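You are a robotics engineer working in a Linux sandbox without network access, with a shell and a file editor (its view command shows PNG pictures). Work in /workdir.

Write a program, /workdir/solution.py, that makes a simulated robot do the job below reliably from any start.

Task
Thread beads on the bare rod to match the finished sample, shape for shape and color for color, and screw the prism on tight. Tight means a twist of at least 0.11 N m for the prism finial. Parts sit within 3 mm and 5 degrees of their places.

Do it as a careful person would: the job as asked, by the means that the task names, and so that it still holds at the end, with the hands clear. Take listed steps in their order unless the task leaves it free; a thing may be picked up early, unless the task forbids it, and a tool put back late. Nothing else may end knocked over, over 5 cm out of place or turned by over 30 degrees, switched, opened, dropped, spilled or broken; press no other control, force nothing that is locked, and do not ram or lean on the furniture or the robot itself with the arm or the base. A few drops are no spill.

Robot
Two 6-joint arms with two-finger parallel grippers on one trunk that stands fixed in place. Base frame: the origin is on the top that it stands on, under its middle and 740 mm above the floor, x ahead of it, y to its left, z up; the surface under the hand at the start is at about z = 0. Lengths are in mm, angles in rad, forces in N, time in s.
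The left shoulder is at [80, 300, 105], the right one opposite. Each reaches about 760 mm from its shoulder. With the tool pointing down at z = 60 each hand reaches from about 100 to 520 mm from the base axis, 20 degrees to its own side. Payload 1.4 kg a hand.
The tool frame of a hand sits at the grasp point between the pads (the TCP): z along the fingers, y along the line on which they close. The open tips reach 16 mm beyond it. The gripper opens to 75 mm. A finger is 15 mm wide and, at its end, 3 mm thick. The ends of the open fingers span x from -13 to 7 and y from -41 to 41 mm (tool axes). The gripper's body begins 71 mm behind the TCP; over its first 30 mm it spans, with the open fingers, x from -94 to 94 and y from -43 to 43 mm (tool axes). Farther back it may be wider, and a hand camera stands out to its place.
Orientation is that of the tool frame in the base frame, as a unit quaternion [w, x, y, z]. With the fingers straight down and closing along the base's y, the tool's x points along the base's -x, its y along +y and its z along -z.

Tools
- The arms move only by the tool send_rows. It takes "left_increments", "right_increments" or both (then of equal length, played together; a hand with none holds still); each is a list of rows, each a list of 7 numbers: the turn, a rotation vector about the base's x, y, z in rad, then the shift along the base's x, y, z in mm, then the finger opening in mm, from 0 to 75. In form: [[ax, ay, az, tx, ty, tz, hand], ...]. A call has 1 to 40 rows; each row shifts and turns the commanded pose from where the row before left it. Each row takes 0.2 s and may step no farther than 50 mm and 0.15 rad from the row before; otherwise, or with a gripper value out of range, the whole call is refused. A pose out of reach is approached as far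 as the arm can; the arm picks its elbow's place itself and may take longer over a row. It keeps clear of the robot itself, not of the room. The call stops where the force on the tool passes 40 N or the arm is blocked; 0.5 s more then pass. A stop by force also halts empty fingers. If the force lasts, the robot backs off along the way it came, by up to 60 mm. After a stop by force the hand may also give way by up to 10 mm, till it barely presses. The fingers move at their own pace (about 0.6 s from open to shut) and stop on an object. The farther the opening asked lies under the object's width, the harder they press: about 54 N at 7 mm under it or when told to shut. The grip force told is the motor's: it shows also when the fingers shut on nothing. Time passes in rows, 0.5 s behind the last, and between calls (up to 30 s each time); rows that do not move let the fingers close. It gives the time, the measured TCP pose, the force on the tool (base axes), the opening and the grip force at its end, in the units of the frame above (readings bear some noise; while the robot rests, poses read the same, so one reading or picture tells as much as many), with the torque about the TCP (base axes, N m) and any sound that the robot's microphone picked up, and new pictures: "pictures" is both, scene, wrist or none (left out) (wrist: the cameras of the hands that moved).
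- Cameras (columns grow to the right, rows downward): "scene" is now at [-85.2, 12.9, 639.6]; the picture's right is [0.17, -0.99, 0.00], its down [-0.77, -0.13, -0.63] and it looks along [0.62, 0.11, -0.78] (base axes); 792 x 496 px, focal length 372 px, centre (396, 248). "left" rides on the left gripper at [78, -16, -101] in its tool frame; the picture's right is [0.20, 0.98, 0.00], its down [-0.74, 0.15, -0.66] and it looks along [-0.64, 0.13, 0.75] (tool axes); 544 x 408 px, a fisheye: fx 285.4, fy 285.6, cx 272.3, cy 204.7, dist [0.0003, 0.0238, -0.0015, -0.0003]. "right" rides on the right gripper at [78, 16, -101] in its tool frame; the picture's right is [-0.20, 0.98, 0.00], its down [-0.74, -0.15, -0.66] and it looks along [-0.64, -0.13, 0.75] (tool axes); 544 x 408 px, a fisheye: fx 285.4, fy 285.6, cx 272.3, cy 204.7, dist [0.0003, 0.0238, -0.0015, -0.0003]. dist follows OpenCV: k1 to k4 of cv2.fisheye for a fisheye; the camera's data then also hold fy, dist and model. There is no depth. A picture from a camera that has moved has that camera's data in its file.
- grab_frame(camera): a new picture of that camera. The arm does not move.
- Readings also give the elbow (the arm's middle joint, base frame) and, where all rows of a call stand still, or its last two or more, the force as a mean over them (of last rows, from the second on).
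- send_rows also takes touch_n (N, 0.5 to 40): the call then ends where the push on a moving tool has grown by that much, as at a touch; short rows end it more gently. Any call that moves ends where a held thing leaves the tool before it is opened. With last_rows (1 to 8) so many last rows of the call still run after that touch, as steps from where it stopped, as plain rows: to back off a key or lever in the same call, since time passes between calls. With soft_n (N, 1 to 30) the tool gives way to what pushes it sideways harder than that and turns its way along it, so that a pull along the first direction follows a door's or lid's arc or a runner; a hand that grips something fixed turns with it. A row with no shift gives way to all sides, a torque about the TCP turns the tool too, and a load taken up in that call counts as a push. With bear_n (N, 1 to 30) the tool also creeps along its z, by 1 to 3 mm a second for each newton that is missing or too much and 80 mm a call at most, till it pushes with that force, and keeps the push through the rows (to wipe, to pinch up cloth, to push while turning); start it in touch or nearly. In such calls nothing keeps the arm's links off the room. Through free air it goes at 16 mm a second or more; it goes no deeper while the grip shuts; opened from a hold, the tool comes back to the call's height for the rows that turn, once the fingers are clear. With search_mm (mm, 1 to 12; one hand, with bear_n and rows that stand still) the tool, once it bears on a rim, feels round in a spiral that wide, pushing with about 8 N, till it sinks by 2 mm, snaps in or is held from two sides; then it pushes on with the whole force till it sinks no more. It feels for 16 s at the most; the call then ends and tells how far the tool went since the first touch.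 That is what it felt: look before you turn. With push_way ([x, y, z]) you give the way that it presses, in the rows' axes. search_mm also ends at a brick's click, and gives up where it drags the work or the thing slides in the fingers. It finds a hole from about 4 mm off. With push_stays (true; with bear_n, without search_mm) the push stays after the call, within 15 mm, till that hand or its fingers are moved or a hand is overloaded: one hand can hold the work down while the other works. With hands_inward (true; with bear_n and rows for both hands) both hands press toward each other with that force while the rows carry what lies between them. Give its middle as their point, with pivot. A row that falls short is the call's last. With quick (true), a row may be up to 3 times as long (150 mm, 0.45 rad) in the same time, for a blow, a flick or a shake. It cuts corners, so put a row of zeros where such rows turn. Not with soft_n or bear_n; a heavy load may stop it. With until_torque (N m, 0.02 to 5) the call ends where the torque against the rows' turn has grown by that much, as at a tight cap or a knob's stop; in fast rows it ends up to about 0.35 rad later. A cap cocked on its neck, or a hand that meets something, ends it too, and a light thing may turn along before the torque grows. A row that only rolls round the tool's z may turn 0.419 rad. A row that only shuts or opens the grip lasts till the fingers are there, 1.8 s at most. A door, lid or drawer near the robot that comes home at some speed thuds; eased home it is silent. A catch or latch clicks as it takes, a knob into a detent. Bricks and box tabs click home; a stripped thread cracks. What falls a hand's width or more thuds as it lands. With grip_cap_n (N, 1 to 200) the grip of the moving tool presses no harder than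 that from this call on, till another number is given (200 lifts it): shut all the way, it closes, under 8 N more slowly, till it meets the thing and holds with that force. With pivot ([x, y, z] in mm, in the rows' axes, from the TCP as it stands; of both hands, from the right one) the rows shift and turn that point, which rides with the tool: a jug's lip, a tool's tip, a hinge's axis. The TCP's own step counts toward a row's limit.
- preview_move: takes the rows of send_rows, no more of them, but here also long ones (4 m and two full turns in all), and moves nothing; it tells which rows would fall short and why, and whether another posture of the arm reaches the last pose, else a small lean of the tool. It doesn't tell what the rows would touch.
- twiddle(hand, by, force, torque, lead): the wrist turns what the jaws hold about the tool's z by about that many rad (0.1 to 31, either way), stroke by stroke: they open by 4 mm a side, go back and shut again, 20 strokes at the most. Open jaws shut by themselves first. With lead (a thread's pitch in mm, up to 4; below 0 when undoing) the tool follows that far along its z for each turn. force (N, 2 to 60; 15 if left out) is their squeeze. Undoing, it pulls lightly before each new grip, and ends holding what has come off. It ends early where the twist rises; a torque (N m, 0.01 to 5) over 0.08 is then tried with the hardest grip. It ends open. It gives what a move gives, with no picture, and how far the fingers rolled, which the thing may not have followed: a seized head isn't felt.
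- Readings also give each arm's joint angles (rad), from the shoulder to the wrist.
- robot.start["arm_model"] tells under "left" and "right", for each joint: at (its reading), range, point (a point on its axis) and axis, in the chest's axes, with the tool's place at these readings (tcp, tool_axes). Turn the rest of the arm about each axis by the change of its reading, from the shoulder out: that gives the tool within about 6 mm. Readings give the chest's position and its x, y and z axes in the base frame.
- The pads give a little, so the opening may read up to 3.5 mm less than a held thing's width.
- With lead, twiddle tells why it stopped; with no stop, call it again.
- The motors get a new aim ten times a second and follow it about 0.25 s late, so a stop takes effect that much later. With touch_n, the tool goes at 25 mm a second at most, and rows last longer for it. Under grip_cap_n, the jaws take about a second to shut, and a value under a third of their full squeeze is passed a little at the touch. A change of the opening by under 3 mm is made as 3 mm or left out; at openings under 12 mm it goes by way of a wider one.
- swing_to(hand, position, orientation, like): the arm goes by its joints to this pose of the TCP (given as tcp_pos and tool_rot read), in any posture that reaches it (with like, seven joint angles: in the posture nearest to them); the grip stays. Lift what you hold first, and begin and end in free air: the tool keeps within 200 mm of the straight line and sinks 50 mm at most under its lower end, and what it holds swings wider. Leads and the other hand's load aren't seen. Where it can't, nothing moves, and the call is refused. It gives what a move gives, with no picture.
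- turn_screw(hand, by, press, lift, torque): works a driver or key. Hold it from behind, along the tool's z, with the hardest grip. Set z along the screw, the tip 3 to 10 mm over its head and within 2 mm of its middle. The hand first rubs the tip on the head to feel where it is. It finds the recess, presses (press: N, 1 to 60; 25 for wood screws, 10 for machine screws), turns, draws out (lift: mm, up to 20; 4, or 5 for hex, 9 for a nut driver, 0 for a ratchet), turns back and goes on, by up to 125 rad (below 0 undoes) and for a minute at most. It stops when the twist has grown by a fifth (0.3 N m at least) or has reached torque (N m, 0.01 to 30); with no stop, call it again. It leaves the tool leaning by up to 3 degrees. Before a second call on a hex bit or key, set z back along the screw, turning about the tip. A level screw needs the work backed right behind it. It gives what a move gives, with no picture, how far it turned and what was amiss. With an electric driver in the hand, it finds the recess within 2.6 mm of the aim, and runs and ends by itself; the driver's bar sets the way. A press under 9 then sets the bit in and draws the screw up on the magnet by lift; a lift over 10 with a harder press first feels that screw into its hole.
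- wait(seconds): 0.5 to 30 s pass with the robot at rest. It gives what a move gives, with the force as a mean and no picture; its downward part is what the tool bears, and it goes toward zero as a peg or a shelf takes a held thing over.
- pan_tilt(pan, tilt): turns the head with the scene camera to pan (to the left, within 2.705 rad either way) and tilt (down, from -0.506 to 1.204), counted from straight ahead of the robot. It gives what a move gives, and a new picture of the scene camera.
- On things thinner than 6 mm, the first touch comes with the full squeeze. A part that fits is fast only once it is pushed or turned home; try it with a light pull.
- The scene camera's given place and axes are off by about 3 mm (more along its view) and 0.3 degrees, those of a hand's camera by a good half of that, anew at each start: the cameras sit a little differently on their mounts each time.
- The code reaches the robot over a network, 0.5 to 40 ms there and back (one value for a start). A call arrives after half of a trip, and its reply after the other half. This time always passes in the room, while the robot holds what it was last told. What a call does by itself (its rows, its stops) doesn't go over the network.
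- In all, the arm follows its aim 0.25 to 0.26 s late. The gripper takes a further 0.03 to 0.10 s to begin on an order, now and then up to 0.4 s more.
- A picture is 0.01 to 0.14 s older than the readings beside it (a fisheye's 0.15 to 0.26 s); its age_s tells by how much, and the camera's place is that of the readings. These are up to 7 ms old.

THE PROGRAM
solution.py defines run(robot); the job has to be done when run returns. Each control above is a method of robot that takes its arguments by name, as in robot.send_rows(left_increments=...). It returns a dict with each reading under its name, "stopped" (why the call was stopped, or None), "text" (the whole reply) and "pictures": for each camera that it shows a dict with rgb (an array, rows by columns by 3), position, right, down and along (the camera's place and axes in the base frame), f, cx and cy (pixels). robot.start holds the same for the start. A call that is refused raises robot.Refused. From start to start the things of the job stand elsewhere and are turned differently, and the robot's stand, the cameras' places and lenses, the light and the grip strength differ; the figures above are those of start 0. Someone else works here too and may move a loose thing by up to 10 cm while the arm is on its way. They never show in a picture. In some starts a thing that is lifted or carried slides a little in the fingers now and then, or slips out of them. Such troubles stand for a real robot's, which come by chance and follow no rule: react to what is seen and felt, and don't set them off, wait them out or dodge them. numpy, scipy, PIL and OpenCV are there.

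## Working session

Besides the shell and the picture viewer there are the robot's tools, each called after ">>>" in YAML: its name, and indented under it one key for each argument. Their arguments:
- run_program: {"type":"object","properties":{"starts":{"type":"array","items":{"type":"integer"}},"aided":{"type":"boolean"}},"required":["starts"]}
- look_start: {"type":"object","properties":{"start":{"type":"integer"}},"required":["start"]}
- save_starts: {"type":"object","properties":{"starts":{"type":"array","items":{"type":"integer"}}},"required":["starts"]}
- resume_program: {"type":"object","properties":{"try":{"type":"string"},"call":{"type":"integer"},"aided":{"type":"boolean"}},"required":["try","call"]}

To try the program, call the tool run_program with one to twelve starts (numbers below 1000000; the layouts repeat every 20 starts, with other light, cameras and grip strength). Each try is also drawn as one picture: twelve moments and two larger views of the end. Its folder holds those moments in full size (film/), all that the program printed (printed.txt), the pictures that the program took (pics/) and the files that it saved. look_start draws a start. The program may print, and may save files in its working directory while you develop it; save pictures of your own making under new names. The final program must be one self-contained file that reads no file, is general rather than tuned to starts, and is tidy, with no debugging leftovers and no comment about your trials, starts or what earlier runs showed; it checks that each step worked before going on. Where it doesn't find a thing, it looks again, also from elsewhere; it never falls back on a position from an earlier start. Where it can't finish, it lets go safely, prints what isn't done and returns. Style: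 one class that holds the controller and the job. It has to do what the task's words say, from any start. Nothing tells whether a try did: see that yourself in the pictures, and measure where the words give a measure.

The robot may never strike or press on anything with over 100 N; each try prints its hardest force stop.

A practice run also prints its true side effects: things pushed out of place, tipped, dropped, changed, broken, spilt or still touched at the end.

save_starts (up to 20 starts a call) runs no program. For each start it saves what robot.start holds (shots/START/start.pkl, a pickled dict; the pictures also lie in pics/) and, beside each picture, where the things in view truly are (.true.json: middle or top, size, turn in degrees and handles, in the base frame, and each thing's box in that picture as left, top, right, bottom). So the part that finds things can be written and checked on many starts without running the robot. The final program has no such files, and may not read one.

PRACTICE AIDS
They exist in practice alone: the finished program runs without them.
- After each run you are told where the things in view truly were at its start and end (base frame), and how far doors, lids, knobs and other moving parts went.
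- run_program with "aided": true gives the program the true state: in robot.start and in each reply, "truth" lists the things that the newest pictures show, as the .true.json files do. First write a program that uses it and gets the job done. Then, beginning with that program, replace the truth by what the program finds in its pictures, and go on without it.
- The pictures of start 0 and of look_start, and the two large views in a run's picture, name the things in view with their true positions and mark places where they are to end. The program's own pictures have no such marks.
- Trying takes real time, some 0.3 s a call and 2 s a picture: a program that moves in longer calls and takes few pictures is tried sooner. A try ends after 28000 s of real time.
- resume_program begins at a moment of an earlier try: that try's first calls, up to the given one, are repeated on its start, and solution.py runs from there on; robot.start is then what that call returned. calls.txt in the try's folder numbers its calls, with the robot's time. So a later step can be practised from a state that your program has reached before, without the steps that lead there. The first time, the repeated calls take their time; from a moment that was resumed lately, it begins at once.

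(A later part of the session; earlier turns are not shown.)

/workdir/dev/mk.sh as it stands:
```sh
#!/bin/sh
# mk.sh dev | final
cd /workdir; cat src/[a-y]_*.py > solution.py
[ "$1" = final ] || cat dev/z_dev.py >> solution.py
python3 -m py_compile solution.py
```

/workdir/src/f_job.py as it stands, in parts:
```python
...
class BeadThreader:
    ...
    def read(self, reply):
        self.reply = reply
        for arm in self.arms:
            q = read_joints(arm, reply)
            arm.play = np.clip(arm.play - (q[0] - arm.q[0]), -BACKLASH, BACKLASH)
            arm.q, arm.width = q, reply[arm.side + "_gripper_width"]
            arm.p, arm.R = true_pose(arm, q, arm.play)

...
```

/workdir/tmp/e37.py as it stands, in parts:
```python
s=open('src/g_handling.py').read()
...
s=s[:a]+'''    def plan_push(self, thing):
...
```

>>> run_program:
  starts: [1002,2005,3006,4007,5010,6012,7013,8014,9016,10019,11003,12017]

```text
start 1002: the program ran to its end; ended at 1515 s after 937 calls; force stops 0; side effects: none; picture: runs/040_start1002/film.png
truly, at the start (base frame, mm): marble foot middle [345.0, -16.0, 132.0], turned -90.0 degrees; flat onyx bead middle [201.0, -186.0, 7.0], turned 83.0 degrees; round amethyst bead middle [145.0, 108.0, 14.0], turned -71.0 degrees; flat moonstone bead middle [273.0, -118.0, 7.0], turned 79.0 degrees; faceted lapis bead middle [253.0, 123.0, 13.0], turned 8.0 degrees; cube amber bead middle [260.0, 323.0, 11.0], turned -97.0 degrees; barrel jade bead middle [534.0, 6.0, 13.0], turned 109.0 degrees; flat moonstone bead middle [267.0, 258.0, 7.0], turned 131.0 degrees; round rose quartz bead middle [378.0, -203.0, 14.0], turned -142.0 degrees; cube lapis bead middle [166.0, 193.0, 11.0], turned -87.0 degrees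; faceted amethyst bead middle [441.0, 19.0, 13.0], turned 33.0 degrees; prism finial middle [108.0, 6.0, 17.0], turned -160.0 degrees; finished sample middle [526.0, 208.0, 158.0], turned -60.0 degrees; medium ring cone middle [312.0, -405.0, 34.0], turned -90.0 degrees; barrel amber bead middle [323.0, 139.0, 13.0], turned -53.0 degrees; square post middle [392.0, -470.0, 14.0], turned 4.0 degrees
truly, at the end (base frame, mm): marble foot middle [348.0, -14.0, 132.0], turned -94.0 degrees; flat onyx bead middle [348.0, -14.0, 43.0], turned 111.0 degrees; round amethyst bead middle [348.0, -14.0, 64.0], turned -137.0 degrees; flat moonstone bead middle [348.0, -14.0, 85.0], turned 19.0 degrees; faceted lapis bead middle [348.0, -14.0, 105.0], turned -31.0 degrees; cube amber bead middle [348.0, -14.0, 128.0], turned -91.0 degrees; barrel jade bead middle [348.0, -14.0, 152.0], turned 108.0 degrees; flat moonstone bead middle [348.0, -14.0, 172.0], turned 104.0 degrees; round rose quartz bead middle [348.0, -14.0, 193.0], turned -148.0 degrees; cube lapis bead middle [348.0, -14.0, 218.0], turned -102.0 degrees; faceted amethyst bead middle [348.0, -14.0, 241.0], turned -31.0 degrees; prism finial middle [348.0, -14.0, 284.0], turned 51.0 degrees; medium ring cone middle [312.0, -405.0, 34.0], turned -90.0 degrees
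The sample, from the bottom: flat black, round violet, flat white, faceted blue, cube amber, barrel green, flat white, round pink, cube blue, faceted violet.
Done: the beads match the sample and the prism is screwed on tight.

start 2005: the program ran to its end; ended at 1542 s after 985 calls; force stops 0; side effects: none; picture: runs/040_start2005/film.png
truly, at the start (base frame, mm): marble foot middle [378.0, -172.0, 132.0], turned 58.0 degrees; flat onyx bead middle [140.0, -85.0, 7.0], turned -12.0 degrees; round amethyst bead middle [138.0, -11.0, 14.0], turned 180.0 degrees; flat moonstone bead middle [162.0, 80.0, 7.0], turned -27.0 degrees; faceted lapis bead middle [283.0, 51.0, 13.0], turned 7.0 degrees; cube amber bead middle [80.0, 132.0, 11.0], turned -69.0 degrees; barrel jade bead middle [251.0, -48.0, 13.0], turned -105.0 degrees; flat moonstone bead middle [193.0, 294.0, 7.0], turned -167.0 degrees; round rose quartz bead middle [441.0, 57.0, 14.0], turned 110.0 degrees; cube lapis bead middle [324.0, 375.0, 11.0], turned -159.0 degrees; faceted amethyst bead middle [348.0, 61.0, 13.0], turned 140.0 degrees; prism finial middle [370.0, 206.0, 17.0], turned -75.0 degrees; bangle bar middle [372.0, -410.0, 23.0], turned -88.0 degrees; square post middle [292.0, -370.0, 14.0], turned 4.0 degrees; finished sample middle [514.0, 173.0, 158.0], turned -108.0 degrees; barrel amber bead middle [223.0, 239.0, 13.0], turned -53.0 degrees
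truly, at the end (base frame, mm): marble foot middle [366.0, -171.0, 132.0], turned 46.0 degrees; flat onyx bead middle [366.0, -172.0, 43.0], turned -132.0 degrees; round amethyst bead middle [366.0, -171.0, 64.0], turned 54.0 degrees; flat moonstone bead middle [366.0, -171.0, 85.0], turned 134.0 degrees; faceted lapis bead middle [366.0, -171.0, 105.0], turned -27.0 degrees; cube amber bead middle [365.0, -171.0, 128.0], turned 145.0 degrees; barrel jade bead middle [365.0, -171.0, 152.0], turned -152.0 degrees; flat moonstone bead middle [366.0, -171.0, 172.0], turned 85.0 degrees; round rose quartz bead middle [366.0, -172.0, 193.0], turned 66.0 degrees; cube lapis bead middle [366.0, -172.0, 218.0], turned 144.0 degrees; faceted amethyst bead middle [366.0, -172.0, 241.0], turned 76.0 degrees; prism finial middle [366.0, -171.0, 284.0], turned 43.0 degrees; bangle bar middle [372.0, -410.0, 23.0], turned -88.0 degrees; square post middle [292.0, -370.0, 14.0], turned 4.0 degrees; short ring cone middle [217.0, -372.0, 26.0], turned -90.0 degrees; short ring cone middle [212.0, -440.0, 26.0], turned -90.0 degrees
The sample, from the bottom: flat black, round violet, flat white, faceted blue, cube amber, barrel green, flat white, round pink, cube blue, faceted violet.
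Done: the beads match the sample and the prism is screwed on tight.

start 3006: the program ran to its end; ended at 1492 s after 910 calls; force stops 0; side effects: none; picture: runs/040_start3006/film.png
truly, at the start (base frame, mm): marble foot middle [267.0, 48.0, 132.0], turned -73.0 degrees; flat onyx bead middle [221.0, 223.0, 7.0], turned -78.0 degrees; round amethyst bead middle [166.0, -66.0, 14.0], turned -88.0 degrees; flat moonstone bead middle [310.0, -194.0, 7.0], turned -38.0 degrees; faceted lapis bead middle [539.0, 293.0, 13.0], turned -50.0 degrees; cube amber bead middle [500.0, 10.0, 11.0], turned -179.0 degrees; barrel jade bead middle [422.0, 44.0, 13.0], turned -103.0 degrees; flat moonstone bead middle [159.0, 184.0, 7.0], turned 8.0 degrees; round rose quartz bead middle [324.0, -70.0, 14.0], turned 155.0 degrees; cube lapis bead middle [234.0, -87.0, 11.0], turned -43.0 degrees; faceted amethyst bead middle [107.0, -165.0, 13.0], turned -80.0 degrees; prism finial middle [415.0, -138.0, 17.0], turned -24.0 degrees; medium ring cone middle [312.0, -355.0, 34.0], turned -90.0 degrees; square post middle [392.0, -420.0, 14.0], turned 4.0 degrees; barrel amber bead middle [323.0, 189.0, 13.0], turned -53.0 degrees; short ring cone middle [317.0, -422.0, 26.0], turned -90.0 degrees
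truly, at the end (base frame, mm): marble foot middle [264.0, 47.0, 132.0], turned -77.0 degrees; flat onyx bead middle [264.0, 48.0, 43.0], turned -91.0 degrees; round amethyst bead middle [264.0, 48.0, 64.0], turned -89.0 degrees; flat moonstone bead middle [264.0, 47.0, 85.0], turned -48.0 degrees; faceted lapis bead middle [264.0, 48.0, 105.0], turned -123.0 degrees; cube amber bead middle [264.0, 48.0, 128.0], turned 175.0 degrees; barrel jade bead middle [264.0, 47.0, 152.0], turned -78.0 degrees; flat moonstone bead middle [264.0, 47.0, 172.0], turned -16.0 degrees; round rose quartz bead middle [264.0, 47.0, 193.0], turned 162.0 degrees; cube lapis bead middle [264.0, 47.0, 218.0], turned -85.0 degrees; faceted amethyst bead middle [264.0, 47.0, 241.0], turned -34.0 degrees; prism finial middle [264.0, 47.0, 284.0], turned 163.0 degrees; medium ring cone middle [312.0, -355.0, 34.0], turned -90.0 degrees; short ring cone middle [317.0, -422.0, 26.0], turned -90.0 degrees; medium ring cone middle [242.0, -390.0, 34.0], turned -90.0 degrees; tall ring cone middle [242.0, -460.0, 42.0], turned -90.0 degrees
The sample, from the bottom: flat black, round violet, flat white, faceted blue, cube amber, barrel green, flat white, round pink, cube blue, faceted violet.
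Done: the beads match the sample and the prism is screwed on tight.

start 4007: the program ran to its end; ended at 1563 s after 985 calls; force stops 0; side effects: none; picture: runs/040_start4007/film.png
truly, at the start (base frame, mm): marble foot middle [356.0, 71.0, 132.0], turned 160.0 degrees; flat onyx bead middle [290.0, -169.0, 7.0], turned -101.0 degrees; round amethyst bead middle [71.0, 161.0, 14.0], turned -165.0 degrees; flat moonstone bead middle [203.0, -82.0, 7.0], turned -5.0 degrees; cube amber bead middle [412.0, 301.0, 11.0], turned 50.0 degrees; barrel jade bead middle [360.0, -210.0, 13.0], turned 63.0 degrees; flat moonstone bead middle [215.0, 33.0, 7.0], turned 118.0 degrees; round rose quartz bead middle [235.0, 270.0, 14.0], turned 147.0 degrees; cube lapis bead middle [150.0, 169.0, 11.0], turned -175.0 degrees; faceted amethyst bead middle [92.0, 2.0, 13.0], turned 123.0 degrees; prism finial middle [80.0, 83.0, 17.0], turned -152.0 degrees; square post middle [342.0, -420.0, 14.0], turned 4.0 degrees; medium ring cone middle [262.0, -355.0, 34.0], turned -90.0 degrees; barrel amber bead middle [273.0, 189.0, 13.0], turned -53.0 degrees; bangle bar middle [422.0, -460.0, 23.0], turned -88.0 degrees; short ring cone middle [267.0, -422.0, 26.0], turned -90.0 degrees
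truly, at the end (base frame, mm): marble foot middle [356.0, 77.0, 132.0], turned 153.0 degrees; flat onyx bead middle [356.0, 77.0, 43.0], turned -83.0 degrees; round amethyst bead middle [357.0, 77.0, 64.0], turned 100.0 degrees; flat moonstone bead middle [356.0, 77.0, 172.0], turned 18.0 degrees; faceted lapis bead middle [356.0, 77.0, 105.0], turned 73.0 degrees; cube amber bead middle [357.0, 77.0, 128.0], turned 92.0 degrees; barrel jade bead middle [357.0, 77.0, 152.0], turned 75.0 degrees; flat moonstone bead middle [357.0, 77.0, 85.0], turned 149.0 degrees; round rose quartz bead middle [357.0, 77.0, 193.0], turned 31.0 degrees; cube lapis bead middle [357.0, 77.0, 218.0], turned -89.0 degrees; faceted amethyst bead middle [357.0, 77.0, 241.0], turned -114.0 degrees; prism finial middle [356.0, 77.0, 284.0], turned 44.0 degrees
The sample, from the bottom: flat black, round violet, flat white, faceted blue, cube amber, barrel green, flat white, round pink, cube blue, faceted violet.
Done: the beads match the sample and the prism is screwed on tight.

start 5010: the program ran to its end; ended at 1851 s after 1124 calls; force stops 0; side effects: none; picture: runs/040_start5010/film.png
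truly, at the start (base frame, mm): marble foot middle [323.0, 370.0, 132.0], turned -25.0 degrees; flat onyx bead middle [154.0, -254.0, 7.0], turned -44.0 degrees; round amethyst bead middle [282.0, -109.0, 14.0], turned -164.0 degrees; flat moonstone bead middle [479.0, -122.0, 7.0], turned -12.0 degrees; faceted lapis bead middle [203.0, 179.0, 13.0], turned 92.0 degrees; cube amber bead middle [187.0, 93.0, 11.0], turned 107.0 degrees; barrel jade bead middle [151.0, -62.0, 13.0], turned -30.0 degrees; flat moonstone bead middle [61.0, 155.0, 7.0], turned 158.0 degrees; round rose quartz bead middle [497.0, -30.0, 14.0], turned 78.0 degrees; cube lapis bead middle [354.0, 144.0, 11.0], turned -3.0 degrees; faceted amethyst bead middle [205.0, -90.0, 13.0], turned -3.0 degrees; prism finial middle [245.0, -1.0, 17.0], turned -53.0 degrees; square post middle [342.0, -420.0, 14.0], turned 4.0 degrees; medium ring cone middle [262.0, -355.0, 34.0], turned -90.0 degrees; bangle bar middle [422.0, -460.0, 23.0], turned -88.0 degrees; barrel amber bead middle [273.0, 189.0, 13.0], turned -53.0 degrees
truly, at the end (base frame, mm): marble foot middle [317.0, 375.0, 132.0], turned -36.0 degrees; flat onyx bead middle [316.0, 375.0, 43.0], turned 85.0 degrees; round amethyst bead middle [317.0, 375.0, 64.0], turned -167.0 degrees; flat moonstone bead middle [317.0, 375.0, 85.0], turned 43.0 degrees; faceted lapis bead middle [316.0, 376.0, 105.0], turned -59.0 degrees; cube amber bead middle [316.0, 375.0, 128.0], turned -129.0 degrees; barrel jade bead middle [316.0, 375.0, 152.0], turned 60.0 degrees; flat moonstone bead middle [316.0, 375.0, 172.0], turned 132.0 degrees; round rose quartz bead middle [316.0, 375.0, 193.0], turned 116.0 degrees; cube lapis bead middle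 [316.0, 375.0, 218.0], turned 44.0 degrees; faceted amethyst bead middle [316.0, 375.0, 241.0], turned 64.0 degrees; prism finial middle [317.0, 375.0, 284.0], turned -179.0 degrees; medium ring cone middle [262.0, -355.0, 34.0], turned -90.0 degrees; square post middle [342.0, -420.0, 14.0], turned 4.0 degrees; short ring cone middle [267.0, -422.0, 26.0], turned -90.0 degrees; bangle bar middle [422.0, -460.0, 23.0], turned -88.0 degrees
The sample, from the bottom: flat black, round violet, flat white, faceted blue, cube amber, barrel green, flat white, round pink, cube blue, faceted violet.
A setback: the round violet bead left the fingers.
A setback: the faceted blue bead left the fingers.
A setback: the right arm found no free way.
Done: the beads match the sample and the prism is screwed on tight.

start 6012: the program ran to its end; ended at 1128 s after 645 calls; force stops 0; side effects: none; picture: runs/040_start6012/film.png
truly, at the start (base frame, mm): marble foot middle [217.0, -109.0, 132.0], turned 109.0 degrees; flat onyx bead middle [390.0, -187.0, 7.0], turned -1.0 degrees; round amethyst bead middle [331.0, -69.0, 14.0], turned -163.0 degrees; flat moonstone bead middle [149.0, -246.0, 7.0], turned -45.0 degrees; faceted lapis bead middle [162.0, 133.0, 13.0], turned 87.0 degrees; cube amber bead middle [353.0, 20.0, 11.0], turned 53.0 degrees; barrel jade bead middle [106.0, -179.0, 13.0], turned 2.0 degrees; flat moonstone bead middle [166.0, 71.0, 7.0], turned -69.0 degrees; round rose quartz bead middle [30.0, -123.0, 14.0], turned -63.0 degrees; cube lapis bead middle [102.0, 35.0, 11.0], turned 124.0 degrees; faceted amethyst bead middle [237.0, -255.0, 13.0], turned -100.0 degrees; prism finial middle [273.0, 124.0, 17.0],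 turned 161.0 degrees; round jade bead middle [304.0, -218.0, 14.0], turned -154.0 degrees; supply carton middle [557.0, 340.0, 40.0], turned -86.0 degrees; finished sample middle [501.0, 42.0, 158.0], turned -79.0 degrees; medium ring cone middle [212.0, -505.0, 34.0], turned -90.0 degrees
truly, at the end (base frame, mm): 
The sample, from the bottom: flat black, round violet, flat white, faceted blue, cube amber, barrel green, flat white, round pink, cube blue, faceted violet.
A setback: the round violet bead left the fingers.
A setback: the flat white bead left the fingers.
A setback: the next piece was not found.
A setback: the next piece was not found.
A setback: the next piece was not found.
A setback: the next piece was not found.
A setback: the next piece was not found.
A setback: the next piece was not found.
A setback: the next piece was not found.
A setback: the next piece was not found.
A setback: the next piece was not found.
A setback: the next piece was not found.
A setback: the next piece was not found.
A setback: the next piece was not found.
Stopped, because the next piece was not found. Not done: the flat white bead, the round pink bead, the cube blue bead, the faceted violet bead, the prism.

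start 7013: the program ran to its end; ended at 1687 s after 1040 calls; force stops 0; side effects: none; picture: runs/040_start7013/film.png
truly, at the start (base frame, mm): marble foot middle [347.0, 4.0, 132.0], turned -68.0 degrees; flat onyx bead middle [185.0, 51.0, 7.0], turned -51.0 degrees; round amethyst bead middle [236.0, 133.0, 14.0], turned -32.0 degrees; flat moonstone bead middle [205.0, -130.0, 7.0], turned 59.0 degrees; faceted lapis bead middle [475.0, 82.0, 13.0], turned 167.0 degrees; cube amber bead middle [468.0, 145.0, 11.0], turned 53.0 degrees; barrel jade bead middle [245.0, -38.0, 13.0], turned -10.0 degrees; flat moonstone bead middle [364.0, 210.0, 7.0], turned -98.0 degrees; round rose quartz bead middle [119.0, -13.0, 14.0], turned 101.0 degrees; cube lapis bead middle [136.0, 197.0, 11.0], turned 31.0 degrees; faceted amethyst bead middle [539.0, -73.0, 13.0], turned -84.0 degrees; prism finial middle [130.0, -163.0, 17.0], turned -85.0 degrees; medium ring cone middle [312.0, -405.0, 34.0], turned -90.0 degrees; barrel amber bead middle [323.0, 139.0, 13.0], turned -53.0 degrees; square post middle [392.0, -470.0, 14.0], turned 4.0 degrees; round jade bead middle [404.0, -118.0, 14.0], turned -154.0 degrees
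truly, at the end (base frame, mm): marble foot middle [347.0, 4.0, 132.0], turned -68.0 degrees; flat onyx bead middle [348.0, 4.0, 43.0], turned -23.0 degrees; round amethyst bead middle [347.0, 4.0, 64.0], turned -50.0 degrees; flat moonstone bead middle [348.0, 4.0, 172.0], turned 96.0 degrees; faceted lapis bead middle [347.0, 4.0, 105.0], turned 162.0 degrees; cube amber bead middle [347.0, 4.0, 128.0], turned 90.0 degrees; barrel jade bead middle [347.0, 4.0, 152.0], turned 37.0 degrees; flat moonstone bead middle [347.0, 4.0, 85.0], turned -116.0 degrees; round rose quartz bead middle [347.0, 4.0, 193.0], turned 144.0 degrees; cube lapis bead middle [348.0, 4.0, 218.0], turned -5.0 degrees; faceted amethyst bead middle [348.0, 4.0, 241.0], turned -113.0 degrees; prism finial middle [347.0, 4.0, 284.0], turned 146.0 degrees; medium ring cone middle [312.0, -405.0, 34.0], turned -90.0 degrees; medium ring cone middle [242.0, -440.0, 34.0], turned -90.0 degrees; short ring cone middle [317.0, -472.0, 26.0], turned -90.0 degrees; square post middle [392.0, -470.0, 14.0], turned 4.0 degrees
The sample, from the bottom: flat black, round violet, flat white, faceted blue, cube amber, barrel green, flat white, round pink, cube blue, faceted violet.
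A setback: the fingers did not get hold of the faceted violet bead.
Done: the beads match the sample and the prism is screwed on tight.

start 8014: the program ran to its end; ended at 1570 s after 981 calls; force stops 0; side effects: none; picture: runs/040_start8014/film.png
truly, at the start (base frame, mm): marble foot middle [303.0, 72.0, 132.0], turned 122.0 degrees; flat onyx bead middle [481.0, 15.0, 7.0], turned -59.0 degrees; round amethyst bead middle [441.0, -155.0, 14.0], turned -127.0 degrees; flat moonstone bead middle [159.0, -247.0, 7.0], turned 18.0 degrees; faceted lapis bead middle [249.0, -92.0, 13.0], turned 156.0 degrees; cube amber bead middle [89.0, 148.0, 11.0], turned -34.0 degrees; barrel jade bead middle [119.0, -38.0, 13.0], turned 38.0 degrees; flat moonstone bead middle [500.0, 90.0, 7.0], turned 141.0 degrees; round rose quartz bead middle [219.0, 211.0, 14.0], turned 167.0 degrees; cube lapis bead middle [372.0, 187.0, 11.0], turned 80.0 degrees; faceted amethyst bead middle [344.0, -178.0, 13.0], turned -140.0 degrees; prism finial middle [97.0, 73.0, 17.0], turned 80.0 degrees; finished sample middle [517.0, 238.0, 158.0], turned -86.0 degrees; square post middle [342.0, -420.0, 14.0], turned 4.0 degrees; medium ring cone middle [262.0, -355.0, 34.0], turned -90.0 degrees; bangle bar middle [422.0, -460.0, 23.0], turned -88.0 degrees
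truly, at the end (base frame, mm): marble foot middle [290.0, 77.0, 132.0], turned 108.0 degrees; flat onyx bead middle [290.0, 76.0, 43.0], turned -69.0 degrees; round amethyst bead middle [290.0, 76.0, 64.0], turned -114.0 degrees; flat moonstone bead middle [290.0, 76.0, 85.0], turned 102.0 degrees; faceted lapis bead middle [290.0, 77.0, 105.0], turned 110.0 degrees; cube amber bead middle [290.0, 76.0, 128.0], turned -92.0 degrees; barrel jade bead middle [290.0, 77.0, 152.0], turned 99.0 degrees; flat moonstone bead middle [290.0, 76.0, 172.0], turned 146.0 degrees; round rose quartz bead middle [290.0, 77.0, 193.0], turned 173.0 degrees; cube lapis bead middle [290.0, 76.0, 218.0], turned 71.0 degrees; faceted amethyst bead middle [290.0, 76.0, 241.0], turned -126.0 degrees; prism finial middle [290.0, 77.0, 284.0], turned 76.0 degrees; square post middle [342.0, -420.0, 14.0], turned 4.0 degrees; medium ring cone middle [262.0, -355.0, 34.0], turned -90.0 degrees; short ring cone middle [267.0, -422.0, 26.0], turned -90.0 degrees; bangle bar middle [422.0, -460.0, 23.0], turned -88.0 degrees
The sample, from the bottom: flat black, round violet, flat white, faceted blue, cube amber, barrel green, flat white, round pink, cube blue, faceted violet.
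Done: the beads match the sample and the prism is screwed on tight.

start 9016: the program ran to its end; ended at 1858 s after 1147 calls; force stops 0; side effects: none; picture: runs/040_start9016/film.png
truly, at the start (base frame, mm): marble foot middle [310.0, -33.0, 132.0], turned -89.0 degrees; flat onyx bead middle [139.0, 126.0, 7.0], turned -69.0 degrees; round amethyst bead middle [260.0, 185.0, 14.0], turned 143.0 degrees; flat moonstone bead middle [306.0, -139.0, 7.0], turned -55.0 degrees; faceted lapis bead middle [469.0, 319.0, 13.0], turned -155.0 degrees; cube amber bead middle [154.0, -29.0, 11.0], turned 22.0 degrees; barrel jade bead middle [472.0, -55.0, 13.0], turned 10.0 degrees; flat moonstone bead middle [236.0, 127.0, 7.0], turned -84.0 degrees; round rose quartz bead middle [134.0, 44.0, 14.0], turned -47.0 degrees; cube lapis bead middle [248.0, 249.0, 11.0], turned -62.0 degrees; faceted amethyst bead middle [416.0, -6.0, 13.0], turned -72.0 degrees; prism finial middle [87.0, -174.0, 17.0], turned 3.0 degrees; medium ring cone middle [312.0, -405.0, 34.0], turned -90.0 degrees; finished sample middle [491.0, 144.0, 158.0], turned -125.0 degrees; barrel amber bead middle [323.0, 139.0, 13.0], turned -53.0 degrees; square post middle [392.0, -470.0, 14.0], turned 4.0 degrees
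truly, at the end (base frame, mm): marble foot middle [312.0, -32.0, 132.0], turned -91.0 degrees; flat onyx bead middle [312.0, -32.0, 43.0], turned -101.0 degrees; round amethyst bead middle [312.0, -32.0, 64.0], turned 127.0 degrees; flat moonstone bead middle [312.0, -32.0, 85.0], turned -68.0 degrees; faceted lapis bead middle [312.0, -32.0, 105.0], turned 147.0 degrees; cube amber bead middle [312.0, -32.0, 128.0], turned 80.0 degrees; barrel jade bead middle [312.0, -32.0, 152.0], turned 18.0 degrees; flat moonstone bead middle [312.0, -32.0, 172.0], turned -113.0 degrees; round rose quartz bead middle [312.0, -32.0, 193.0], turned -115.0 degrees; cube lapis bead middle [312.0, -32.0, 218.0], turned -91.0 degrees; faceted amethyst bead middle [312.0, -32.0, 241.0], turned -78.0 degrees; prism finial middle [312.0, -32.0, 284.0], turned 134.0 degrees; medium ring cone middle [312.0, -405.0, 34.0], turned -90.0 degrees; medium ring cone middle [242.0, -440.0, 34.0], turned -90.0 degrees; short ring cone middle [317.0, -472.0, 26.0], turned -90.0 degrees; square post middle [392.0, -470.0, 14.0], turned 4.0 degrees
The sample, from the bottom: flat black, round violet, flat white, faceted blue, cube amber, barrel green, flat white, round pink, cube blue, faceted violet.
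A setback: the round pink bead left the fingers.
A setback: the left arm found no free way.
A setback: the round pink bead left the fingers.
A setback: the round pink bead left the fingers.
Done: the beads match the sample and the prism is screwed on tight.

start 10019: the program ran to its end; ended at 1655 s after 1000 calls; force stops 0; side effects: none; picture: runs/040_start10019/film.png
truly, at the start (base frame, mm): marble foot middle [305.0, -22.0, 132.0], turned -90.0 degrees; flat onyx bead middle [233.0, 159.0, 7.0], turned -170.0 degrees; round amethyst bead middle [334.0, 293.0, 14.0], turned -25.0 degrees; flat moonstone bead middle [133.0, -175.0, 7.0], turned 123.0 degrees; faceted lapis bead middle [503.0, -104.0, 13.0], turned -28.0 degrees; cube amber bead middle [184.0, -35.0, 11.0], turned -178.0 degrees; barrel jade bead middle [194.0, -88.0, 13.0], turned -117.0 degrees; flat moonstone bead middle [403.0, 15.0, 7.0], turned 130.0 degrees; round rose quartz bead middle [261.0, -187.0, 14.0], turned -158.0 degrees; cube lapis bead middle [148.0, 225.0, 11.0], turned 130.0 degrees; faceted amethyst bead middle [283.0, -278.0, 13.0], turned 43.0 degrees; prism finial middle [197.0, 58.0, 17.0], turned 175.0 degrees; finished sample middle [500.0, 183.0, 158.0], turned -113.0 degrees; medium ring cone middle [312.0, -405.0, 34.0], turned -90.0 degrees; barrel amber bead middle [323.0, 139.0, 13.0], turned -53.0 degrees; square post middle [392.0, -470.0, 14.0], turned 4.0 degrees
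truly, at the end (base frame, mm): marble foot middle [298.0, -26.0, 132.0], turned -99.0 degrees; flat onyx bead middle [298.0, -26.0, 43.0], turned -180.0 degrees; round amethyst bead middle [298.0, -25.0, 64.0], turned -124.0 degrees; flat moonstone bead middle [298.0, -25.0, 172.0], turned 144.0 degrees; faceted lapis bead middle [298.0, -25.0, 105.0], turned -38.0 degrees; cube amber bead middle [298.0, -26.0, 128.0], turned 163.0 degrees; barrel jade bead middle [298.0, -26.0, 152.0], turned -113.0 degrees; flat moonstone bead middle [298.0, -25.0, 85.0], turned 47.0 degrees; round rose quartz bead middle [298.0, -26.0, 193.0], turned -143.0 degrees; cube lapis bead middle [298.0, -26.0, 218.0], turned 173.0 degrees; faceted amethyst bead middle [298.0, -26.0, 241.0], turned 50.0 degrees; prism finial middle [298.0, -26.0, 284.0], turned 136.0 degrees; medium ring cone middle [312.0, -405.0, 34.0], turned -90.0 degrees; medium ring cone middle [242.0, -440.0, 34.0], turned -90.0 degrees; short ring cone middle [317.0, -472.0, 26.0], turned -90.0 degrees; square post middle [392.0, -470.0, 14.0], turned 4.0 degrees
The sample, from the bottom: flat black, round violet, flat white, faceted blue, cube amber, barrel green, flat white, round pink, cube blue, faceted violet.
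Done: the beads match the sample and the prism is screwed on tight.

start 11003: the program ran to its end; ended at 1563 s after 957 calls; force stops 0; side effects: none; picture: runs/040_start11003/film.png
truly, at the start (base frame, mm): marble foot middle [148.0, -76.0, 132.0], turned -122.0 degrees; flat onyx bead middle [297.0, -125.0, 7.0], turned -151.0 degrees; round amethyst bead middle [400.0, -21.0, 14.0], turned -104.0 degrees; flat moonstone bead middle [336.0, -192.0, 7.0], turned 161.0 degrees; faceted lapis bead middle [283.0, -52.0, 13.0], turned -147.0 degrees; cube amber bead middle [214.0, 136.0, 11.0], turned 67.0 degrees; barrel jade bead middle [215.0, -225.0, 13.0], turned -120.0 degrees; flat moonstone bead middle [358.0, 108.0, 7.0], turned 10.0 degrees; round rose quartz bead middle [318.0, -439.0, 14.0], turned -131.0 degrees; cube lapis bead middle [147.0, 166.0, 11.0], turned -18.0 degrees; faceted amethyst bead middle [361.0, -117.0, 13.0], turned 29.0 degrees; prism finial middle [307.0, -310.0, 17.0], turned 31.0 degrees; round jade bead middle [404.0, -218.0, 14.0], turned -154.0 degrees; finished sample middle [487.0, 93.0, 158.0], turned -70.0 degrees; medium ring cone middle [312.0, -505.0, 34.0], turned -90.0 degrees; supply carton middle [657.0, 340.0, 40.0], turned -86.0 degrees
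truly, at the end (base frame, mm): marble foot middle [149.0, -75.0, 132.0], turned -123.0 degrees; flat onyx bead middle [150.0, -76.0, 43.0], turned -148.0 degrees; round amethyst bead middle [149.0, -76.0, 64.0], turned -141.0 degrees; flat moonstone bead middle [150.0, -76.0, 172.0], turned -174.0 degrees; faceted lapis bead middle [149.0, -75.0, 105.0], turned -121.0 degrees; cube amber bead middle [149.0, -75.0, 128.0], turned -18.0 degrees; barrel jade bead middle [150.0, -76.0, 152.0], turned -149.0 degrees; flat moonstone bead middle [150.0, -76.0, 85.0], turned -20.0 degrees; round rose quartz bead middle [149.0, -76.0, 193.0], turned 42.0 degrees; cube lapis bead middle [150.0, -76.0, 218.0], turned 16.0 degrees; faceted amethyst bead middle [149.0, -75.0, 241.0], turned -37.0 degrees; prism finial middle [149.0, -75.0, 284.0], turned 62.0 degrees; medium ring cone middle [312.0, -505.0, 34.0], turned -90.0 degrees
The sample, from the bottom: flat black, round violet, flat white, faceted blue, cube amber, barrel green, flat white, round pink, cube blue, faceted violet.
A setback: the fingers did not get hold of the barrel green bead.
Done: the beads match the sample and the prism is screwed on tight.

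start 12017: the program ran to its end; ended at 1849 s after 1182 calls; force stops 0; side effects: none; picture: runs/040_start12017/film.png
truly, at the start (base frame, mm): marble foot middle [468.0, -30.0, 132.0], turned 111.0 degrees; flat onyx bead middle [274.0, -222.0, 7.0], turned -179.0 degrees; round amethyst bead middle [272.0, -150.0, 14.0], turned -115.0 degrees; flat moonstone bead middle [185.0, -209.0, 7.0], turned 34.0 degrees; faceted lapis bead middle [183.0, -62.0, 13.0], turned 75.0 degrees; cube amber bead middle [143.0, 24.0, 11.0], turned 10.0 degrees; barrel jade bead middle [241.0, 61.0, 13.0], turned -31.0 degrees; flat moonstone bead middle [337.0, -99.0, 7.0], turned 163.0 degrees; round rose quartz bead middle [263.0, -312.0, 14.0], turned -4.0 degrees; cube lapis bead middle [389.0, 134.0, 11.0], turned -102.0 degrees; faceted amethyst bead middle [382.0, -283.0, 13.0], turned -94.0 degrees; prism finial middle [335.0, -14.0, 17.0], turned 38.0 degrees; round jade bead middle [404.0, -168.0, 14.0], turned -154.0 degrees; medium ring cone middle [312.0, -455.0, 34.0], turned -90.0 degrees; barrel amber bead middle [323.0, 89.0, 13.0], turned -53.0 degrees; square post middle [392.0, -520.0, 14.0], turned 4.0 degrees
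truly, at the end (base frame, mm): marble foot middle [454.0, -18.0, 132.0], turned 93.0 degrees; flat onyx bead middle [454.0, -18.0, 43.0], turned -127.0 degrees; round amethyst bead middle [454.0, -18.0, 64.0], turned -92.0 degrees; flat moonstone bead middle [454.0, -18.0, 172.0], turned 80.0 degrees; faceted lapis bead middle [454.0, -18.0, 105.0], turned 44.0 degrees; cube amber bead middle [454.0, -18.0, 128.0], turned -37.0 degrees; barrel jade bead middle [454.0, -18.0, 152.0], turned -77.0 degrees; flat moonstone bead middle [454.0, -18.0, 85.0], turned 131.0 degrees; round rose quartz bead middle [454.0, -18.0, 193.0], turned 73.0 degrees; cube lapis bead middle [454.0, -18.0, 218.0], turned -124.0 degrees; faceted amethyst bead middle [454.0, -18.0, 241.0], turned -102.0 degrees; prism finial middle [454.0, -18.0, 284.0], turned -100.0 degrees; medium ring cone middle [312.0, -455.0, 34.0], turned -90.0 degrees; medium ring cone middle [242.0, -490.0, 34.0], turned -90.0 degrees
The sample, from the bottom: flat black, round violet, flat white, faceted blue, cube amber, barrel green, flat white, round pink, cube blue, faceted violet.
Done: the beads match the sample and the prism is screwed on tight.
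```

View /workdir/runs/040_start6012/film.png

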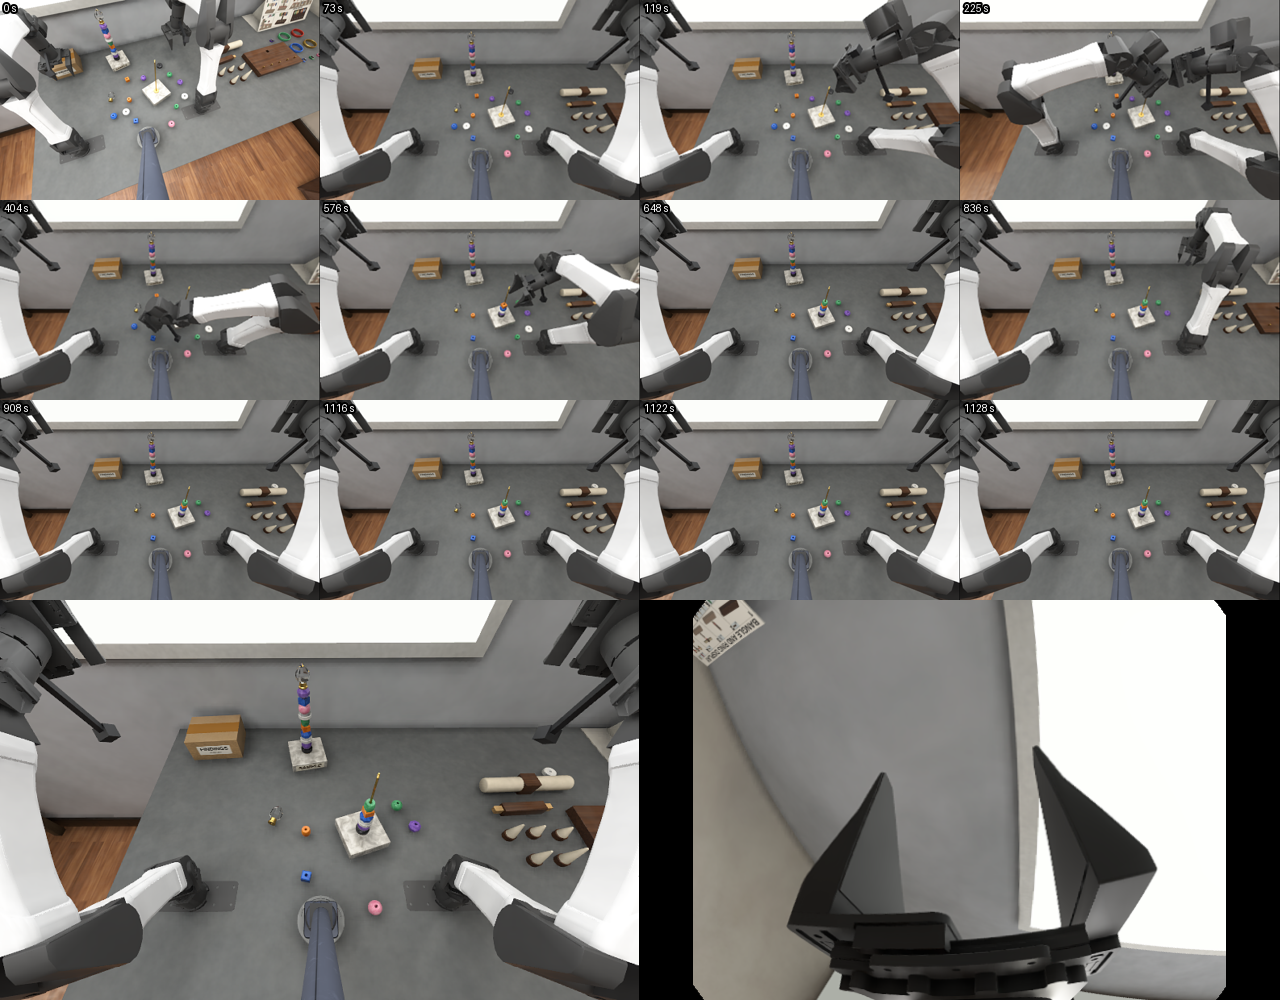

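```bash
cd /workdir && ls runs/040_start6012 runs/040_start6012/film; grep -n -i 'stop\|left the\|thud' runs/040_start6012/calls.txt | head; sed -n 1,5p runs/040_start6012/calls.txt; ls runs/040_start6012/pics | tail -5
```

```text
runs/040_start6012:
calls.txt
film
film.png
pics
printed.txt
solution.py

runs/040_start6012/film:
00_0s.png
01_73s.png
02_119s.png
03_225s.png
04_404s.png
05_576s.png
06_648s.png
07_836s.png
08_908s.png
09_1116s.png
10_1122s.png
11_1128s.png
1 3.5 s send_rows
2 7.1 s send_rows
3 9.2 s send_rows
4 11.4 s send_rows
5 12.6 s pan_tilt
688_scene.png
690_scene.json
690_scene.png
692_scene.json
692_scene.png
```

```bash
cd /workdir && cat > tmp/t4.py <<'EOF'
import pickle,sys,numpy as np,glob
for run in sorted(glob.glob('runs/03[49]_*')):
    L=pickle.load(open(f'{run}/log.pkl','rb')); out=open(f'{run}/out.txt').read().split('\n')
    l=[l for l in out if 'HOLD' in l]
    if not l: continue
    l=l[0]; a=int(l[1:l.index(']')]); hold=l.split()[2]; h='left' if hold=='right' else 'right'; T={}; last=None; s=''
    for i in range(len(L)):
        n,k,o=L[i]
        for x in o.get('truth') or []: T[x['name']]=x
        if i>a:
            f=T['marble foot']; cur=np.r_[f['centre'][:2],f['yaw']]
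            if last is None: first=last=cur
            if abs(cur[2]-last[2])>0.5 and h+'_force' in o: s+=f" {i+1}{n[0]}:{(cur-first).astype(int).tolist()}/{o[h+'_wrist_torque'][2]:.2f}"; last=cur; F=o[hold+'_force'],o[h+'_force']
    print(run[5:],l[l.index('HOLD')+5:l.index('off')],'yaw',first[2]%90,'|',s.replace(', ',','),F if s else '')
EOF
python3 tmp/t4.py
```

```text
034_start102 right 60 [-16.8 -34.7  14.9] [ 4.6  6.8 -5.7]  yaw 0.0 |  951w:[0,0,-1]/0.18 ([-0.2, 1.2, 16.1], [-2.1, 1.4, 1.6])
034_start107 right 60 [-18.9 -40.6  15.4] [ 4.4  6.5 -6.2]  yaw 70.0 |  960s:[0,0,-1]/0.43 ([-0.2, -0.1, 17.2], [-0.8, -1.4, -0.4])
034_start45 left 60 [ 1.9 35.8 14.8] [-1.4 -8.2 -5.6]  yaw 58.0 |  934s:[-1,0,-1]/0.32 939s:[-4,0,-4]/0.32 944s:[-5,0,-5]/0.52 ([0.2, 0.2, 18.6], [-4.3, -2.8, 1.2])
034_start50 right 60 [  7.6 -37.3  14. ] [-0.4  8.7 -5. ]  yaw 65.0 |  1086s:[-1,0,-2]/0.49 1091s:[-2,1,-4]/0.49 ([-0.4, -0.5, 18.8], [0.0, -2.2, 0.8])
034_start52 right 60 [ 16.1 -35.4  15. ] [-1.9  7.9 -5.8]  yaw 19.0 |  930s:[0,0,-1]/0.28 950s:[0,1,-2]/0.63 ([0.4, 0.2, 20.5], [-1.2, -1.6, -1.9])
034_start53 right 60 [-21.  -35.2  15. ] [ 4.6  6.7 -5.8]  yaw 22.0 |  
034_start54 left 60 [-7.2 38.4 15. ] [ 2.  -7.9 -5.8]  yaw 32.0 |  917s:[-2,1,-1]/0.29 918w:[-2,1,-2]/0.22 ([-0.3, 0.6, 17.9], [-2.1, -1.9, 1.5])
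034_start59 left 60 [-20.3  31.4  15.3] [ 4.3 -6.7 -6.1]  yaw 0.0 |  973s:[0,0,-1]/0.20 983s:[-2,-2,-3]/0.37 988s:[-4,-4,-6]/0.39 993s:[-7,-5,-9]/0.70 994w:[-7,-5,-10]/0.30 ([-0.5, 0.1, 15.6], [-3.4, -3.8, 0.4])
034_start66 left 60 [ 4.8 40.6 15.2] [-0. -8. -6.]  yaw 17.0 |  974s:[-1,1,-1]/0.35 ([-0.8, -0.1, 16.9], [-0.4, -2.3, 0.9])
034_start82 right 60 [-19.4 -32.6  14.9] [ 4.9  6.6 -5.7]  yaw 0.0 |  938s:[1,1,-1]/0.13 941w:[1,1,-2]/0.12 943s:[4,3,-5]/0.59 ([0.5, 0.2, 16.3], [-2.9, 2.1, 1.5])
034_start87 right 60 [-14.  -34.8  15.3] [ 3.   7.3 -6.1]  yaw 70.0 |  991s:[0,3,-3]/0.45 ([0.0, 0.2, 17.4], [-4.3, 0.1, 1.6])
039_start120 left 60 [20.  33.8 15.1] [-3.5 -7.3 -5.9]  yaw 17.0 |  935s:[-3,0,-2]/0.13 940s:[-5,2,-5]/0.22 945s:[-8,3,-8]/0.61 950s:[-9,4,-10]/0.40 ([0.8, 0.2, 18.8], [-0.3, -0.4, -1.7])
039_start121 right 60 [-23.8 -26.9  15. ] [ 5.1  6.4 -5.8]  yaw 15.0 |  
039_start123 right 60 [ 17.5 -35.5  14.9] [-3.4  7.4 -5.8]  yaw 58.0 |  
039_start124 right 60 [ -8.9 -39.6  15.3] [ 2.3  7.6 -6.1]  yaw 17.0 |  
039_start128 right 60 [-20.8 -33.1  15.1] [ 3.3  7.4 -5.9]  yaw 37.0 |  953s:[0,0,-1]/0.72 ([0.2, 0.6, 17.8], [0.4, -5.4, 0.1])
039_start129 left 60 [-25.2  31.9  15.4] [ 4.8 -6.2 -6.2]  yaw 82.0 |  968s:[-4,-2,-5]/0.33 973s:[-8,-3,-9]/0.40 978s:[-9,-3,-10]/0.50 ([-0.1, 0.1, 18.4], [-3.0, -3.9, 1.9])
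039_start130 right 60 [  3.7 -43.1  14.5] [-0.2  8.4 -5.4]  yaw 65.0 |  1145w:[0,0,-1]/0.15 1154s:[-3,0,-4]/0.38 1159s:[-5,1,-6]/0.56 1164s:[-7,3,-10]/0.32 ([-0.6, -0.9, 18.8], [-3.2, -0.7, 0.4])
039_start131 left 60 [-9.9 36.8 14.9] [ 1.6 -8.1 -5.7]  yaw 76.0 |  920s:[-2,-1,-2]/0.42 925s:[-4,-2,-4]/0.49 ([0.0, 0.0, 17.4], [-2.4, -3.4, 0.1])
039_start135 right 60 [-14.1 -33.3  14.8] [ 3.1  7.6 -5.7]  yaw 0.0 |  898s:[1,1,-2]/0.23 903s:[3,3,-5]/0.30 908s:[6,5,-8]/0.52 ([0.7, 0.3, 17.5], [0.7, -0.1, -0.7])
039_start136 right 60 [ -4.4 -38.4  15.3] [ 1.   7.9 -6.1]  yaw 1.0 |  
039_start137 left 60 [-14.4  31.7  14.7] [ 3.6 -7.5 -5.6]  yaw 21.0 |  1016s:[-1,0,-1]/0.16 1026s:[-3,1,-3]/0.36 1031s:[-5,2,-5]/0.64 ([0.6, 0.0, 18.6], [-1.0, -2.0, -0.2])
039_start138 left 60 [-2.2 26.5 14.6] [ 0.7 -8.3 -5.5]  yaw 27.0 |  921s:[1,1,-1]/0.17 936s:[-1,1,-2]/0.30 ([1.0, 1.1, 17.2], [-1.5, -3.2, -0.4])
```

```bash
cd /workdir && sh dev/mk.sh dev && rm -rf runs/02[0-9]_*/st runs/030_*/st; df -h . | tail -1
```

```text
/dev/vda        252G   17G   65G  21% /
```

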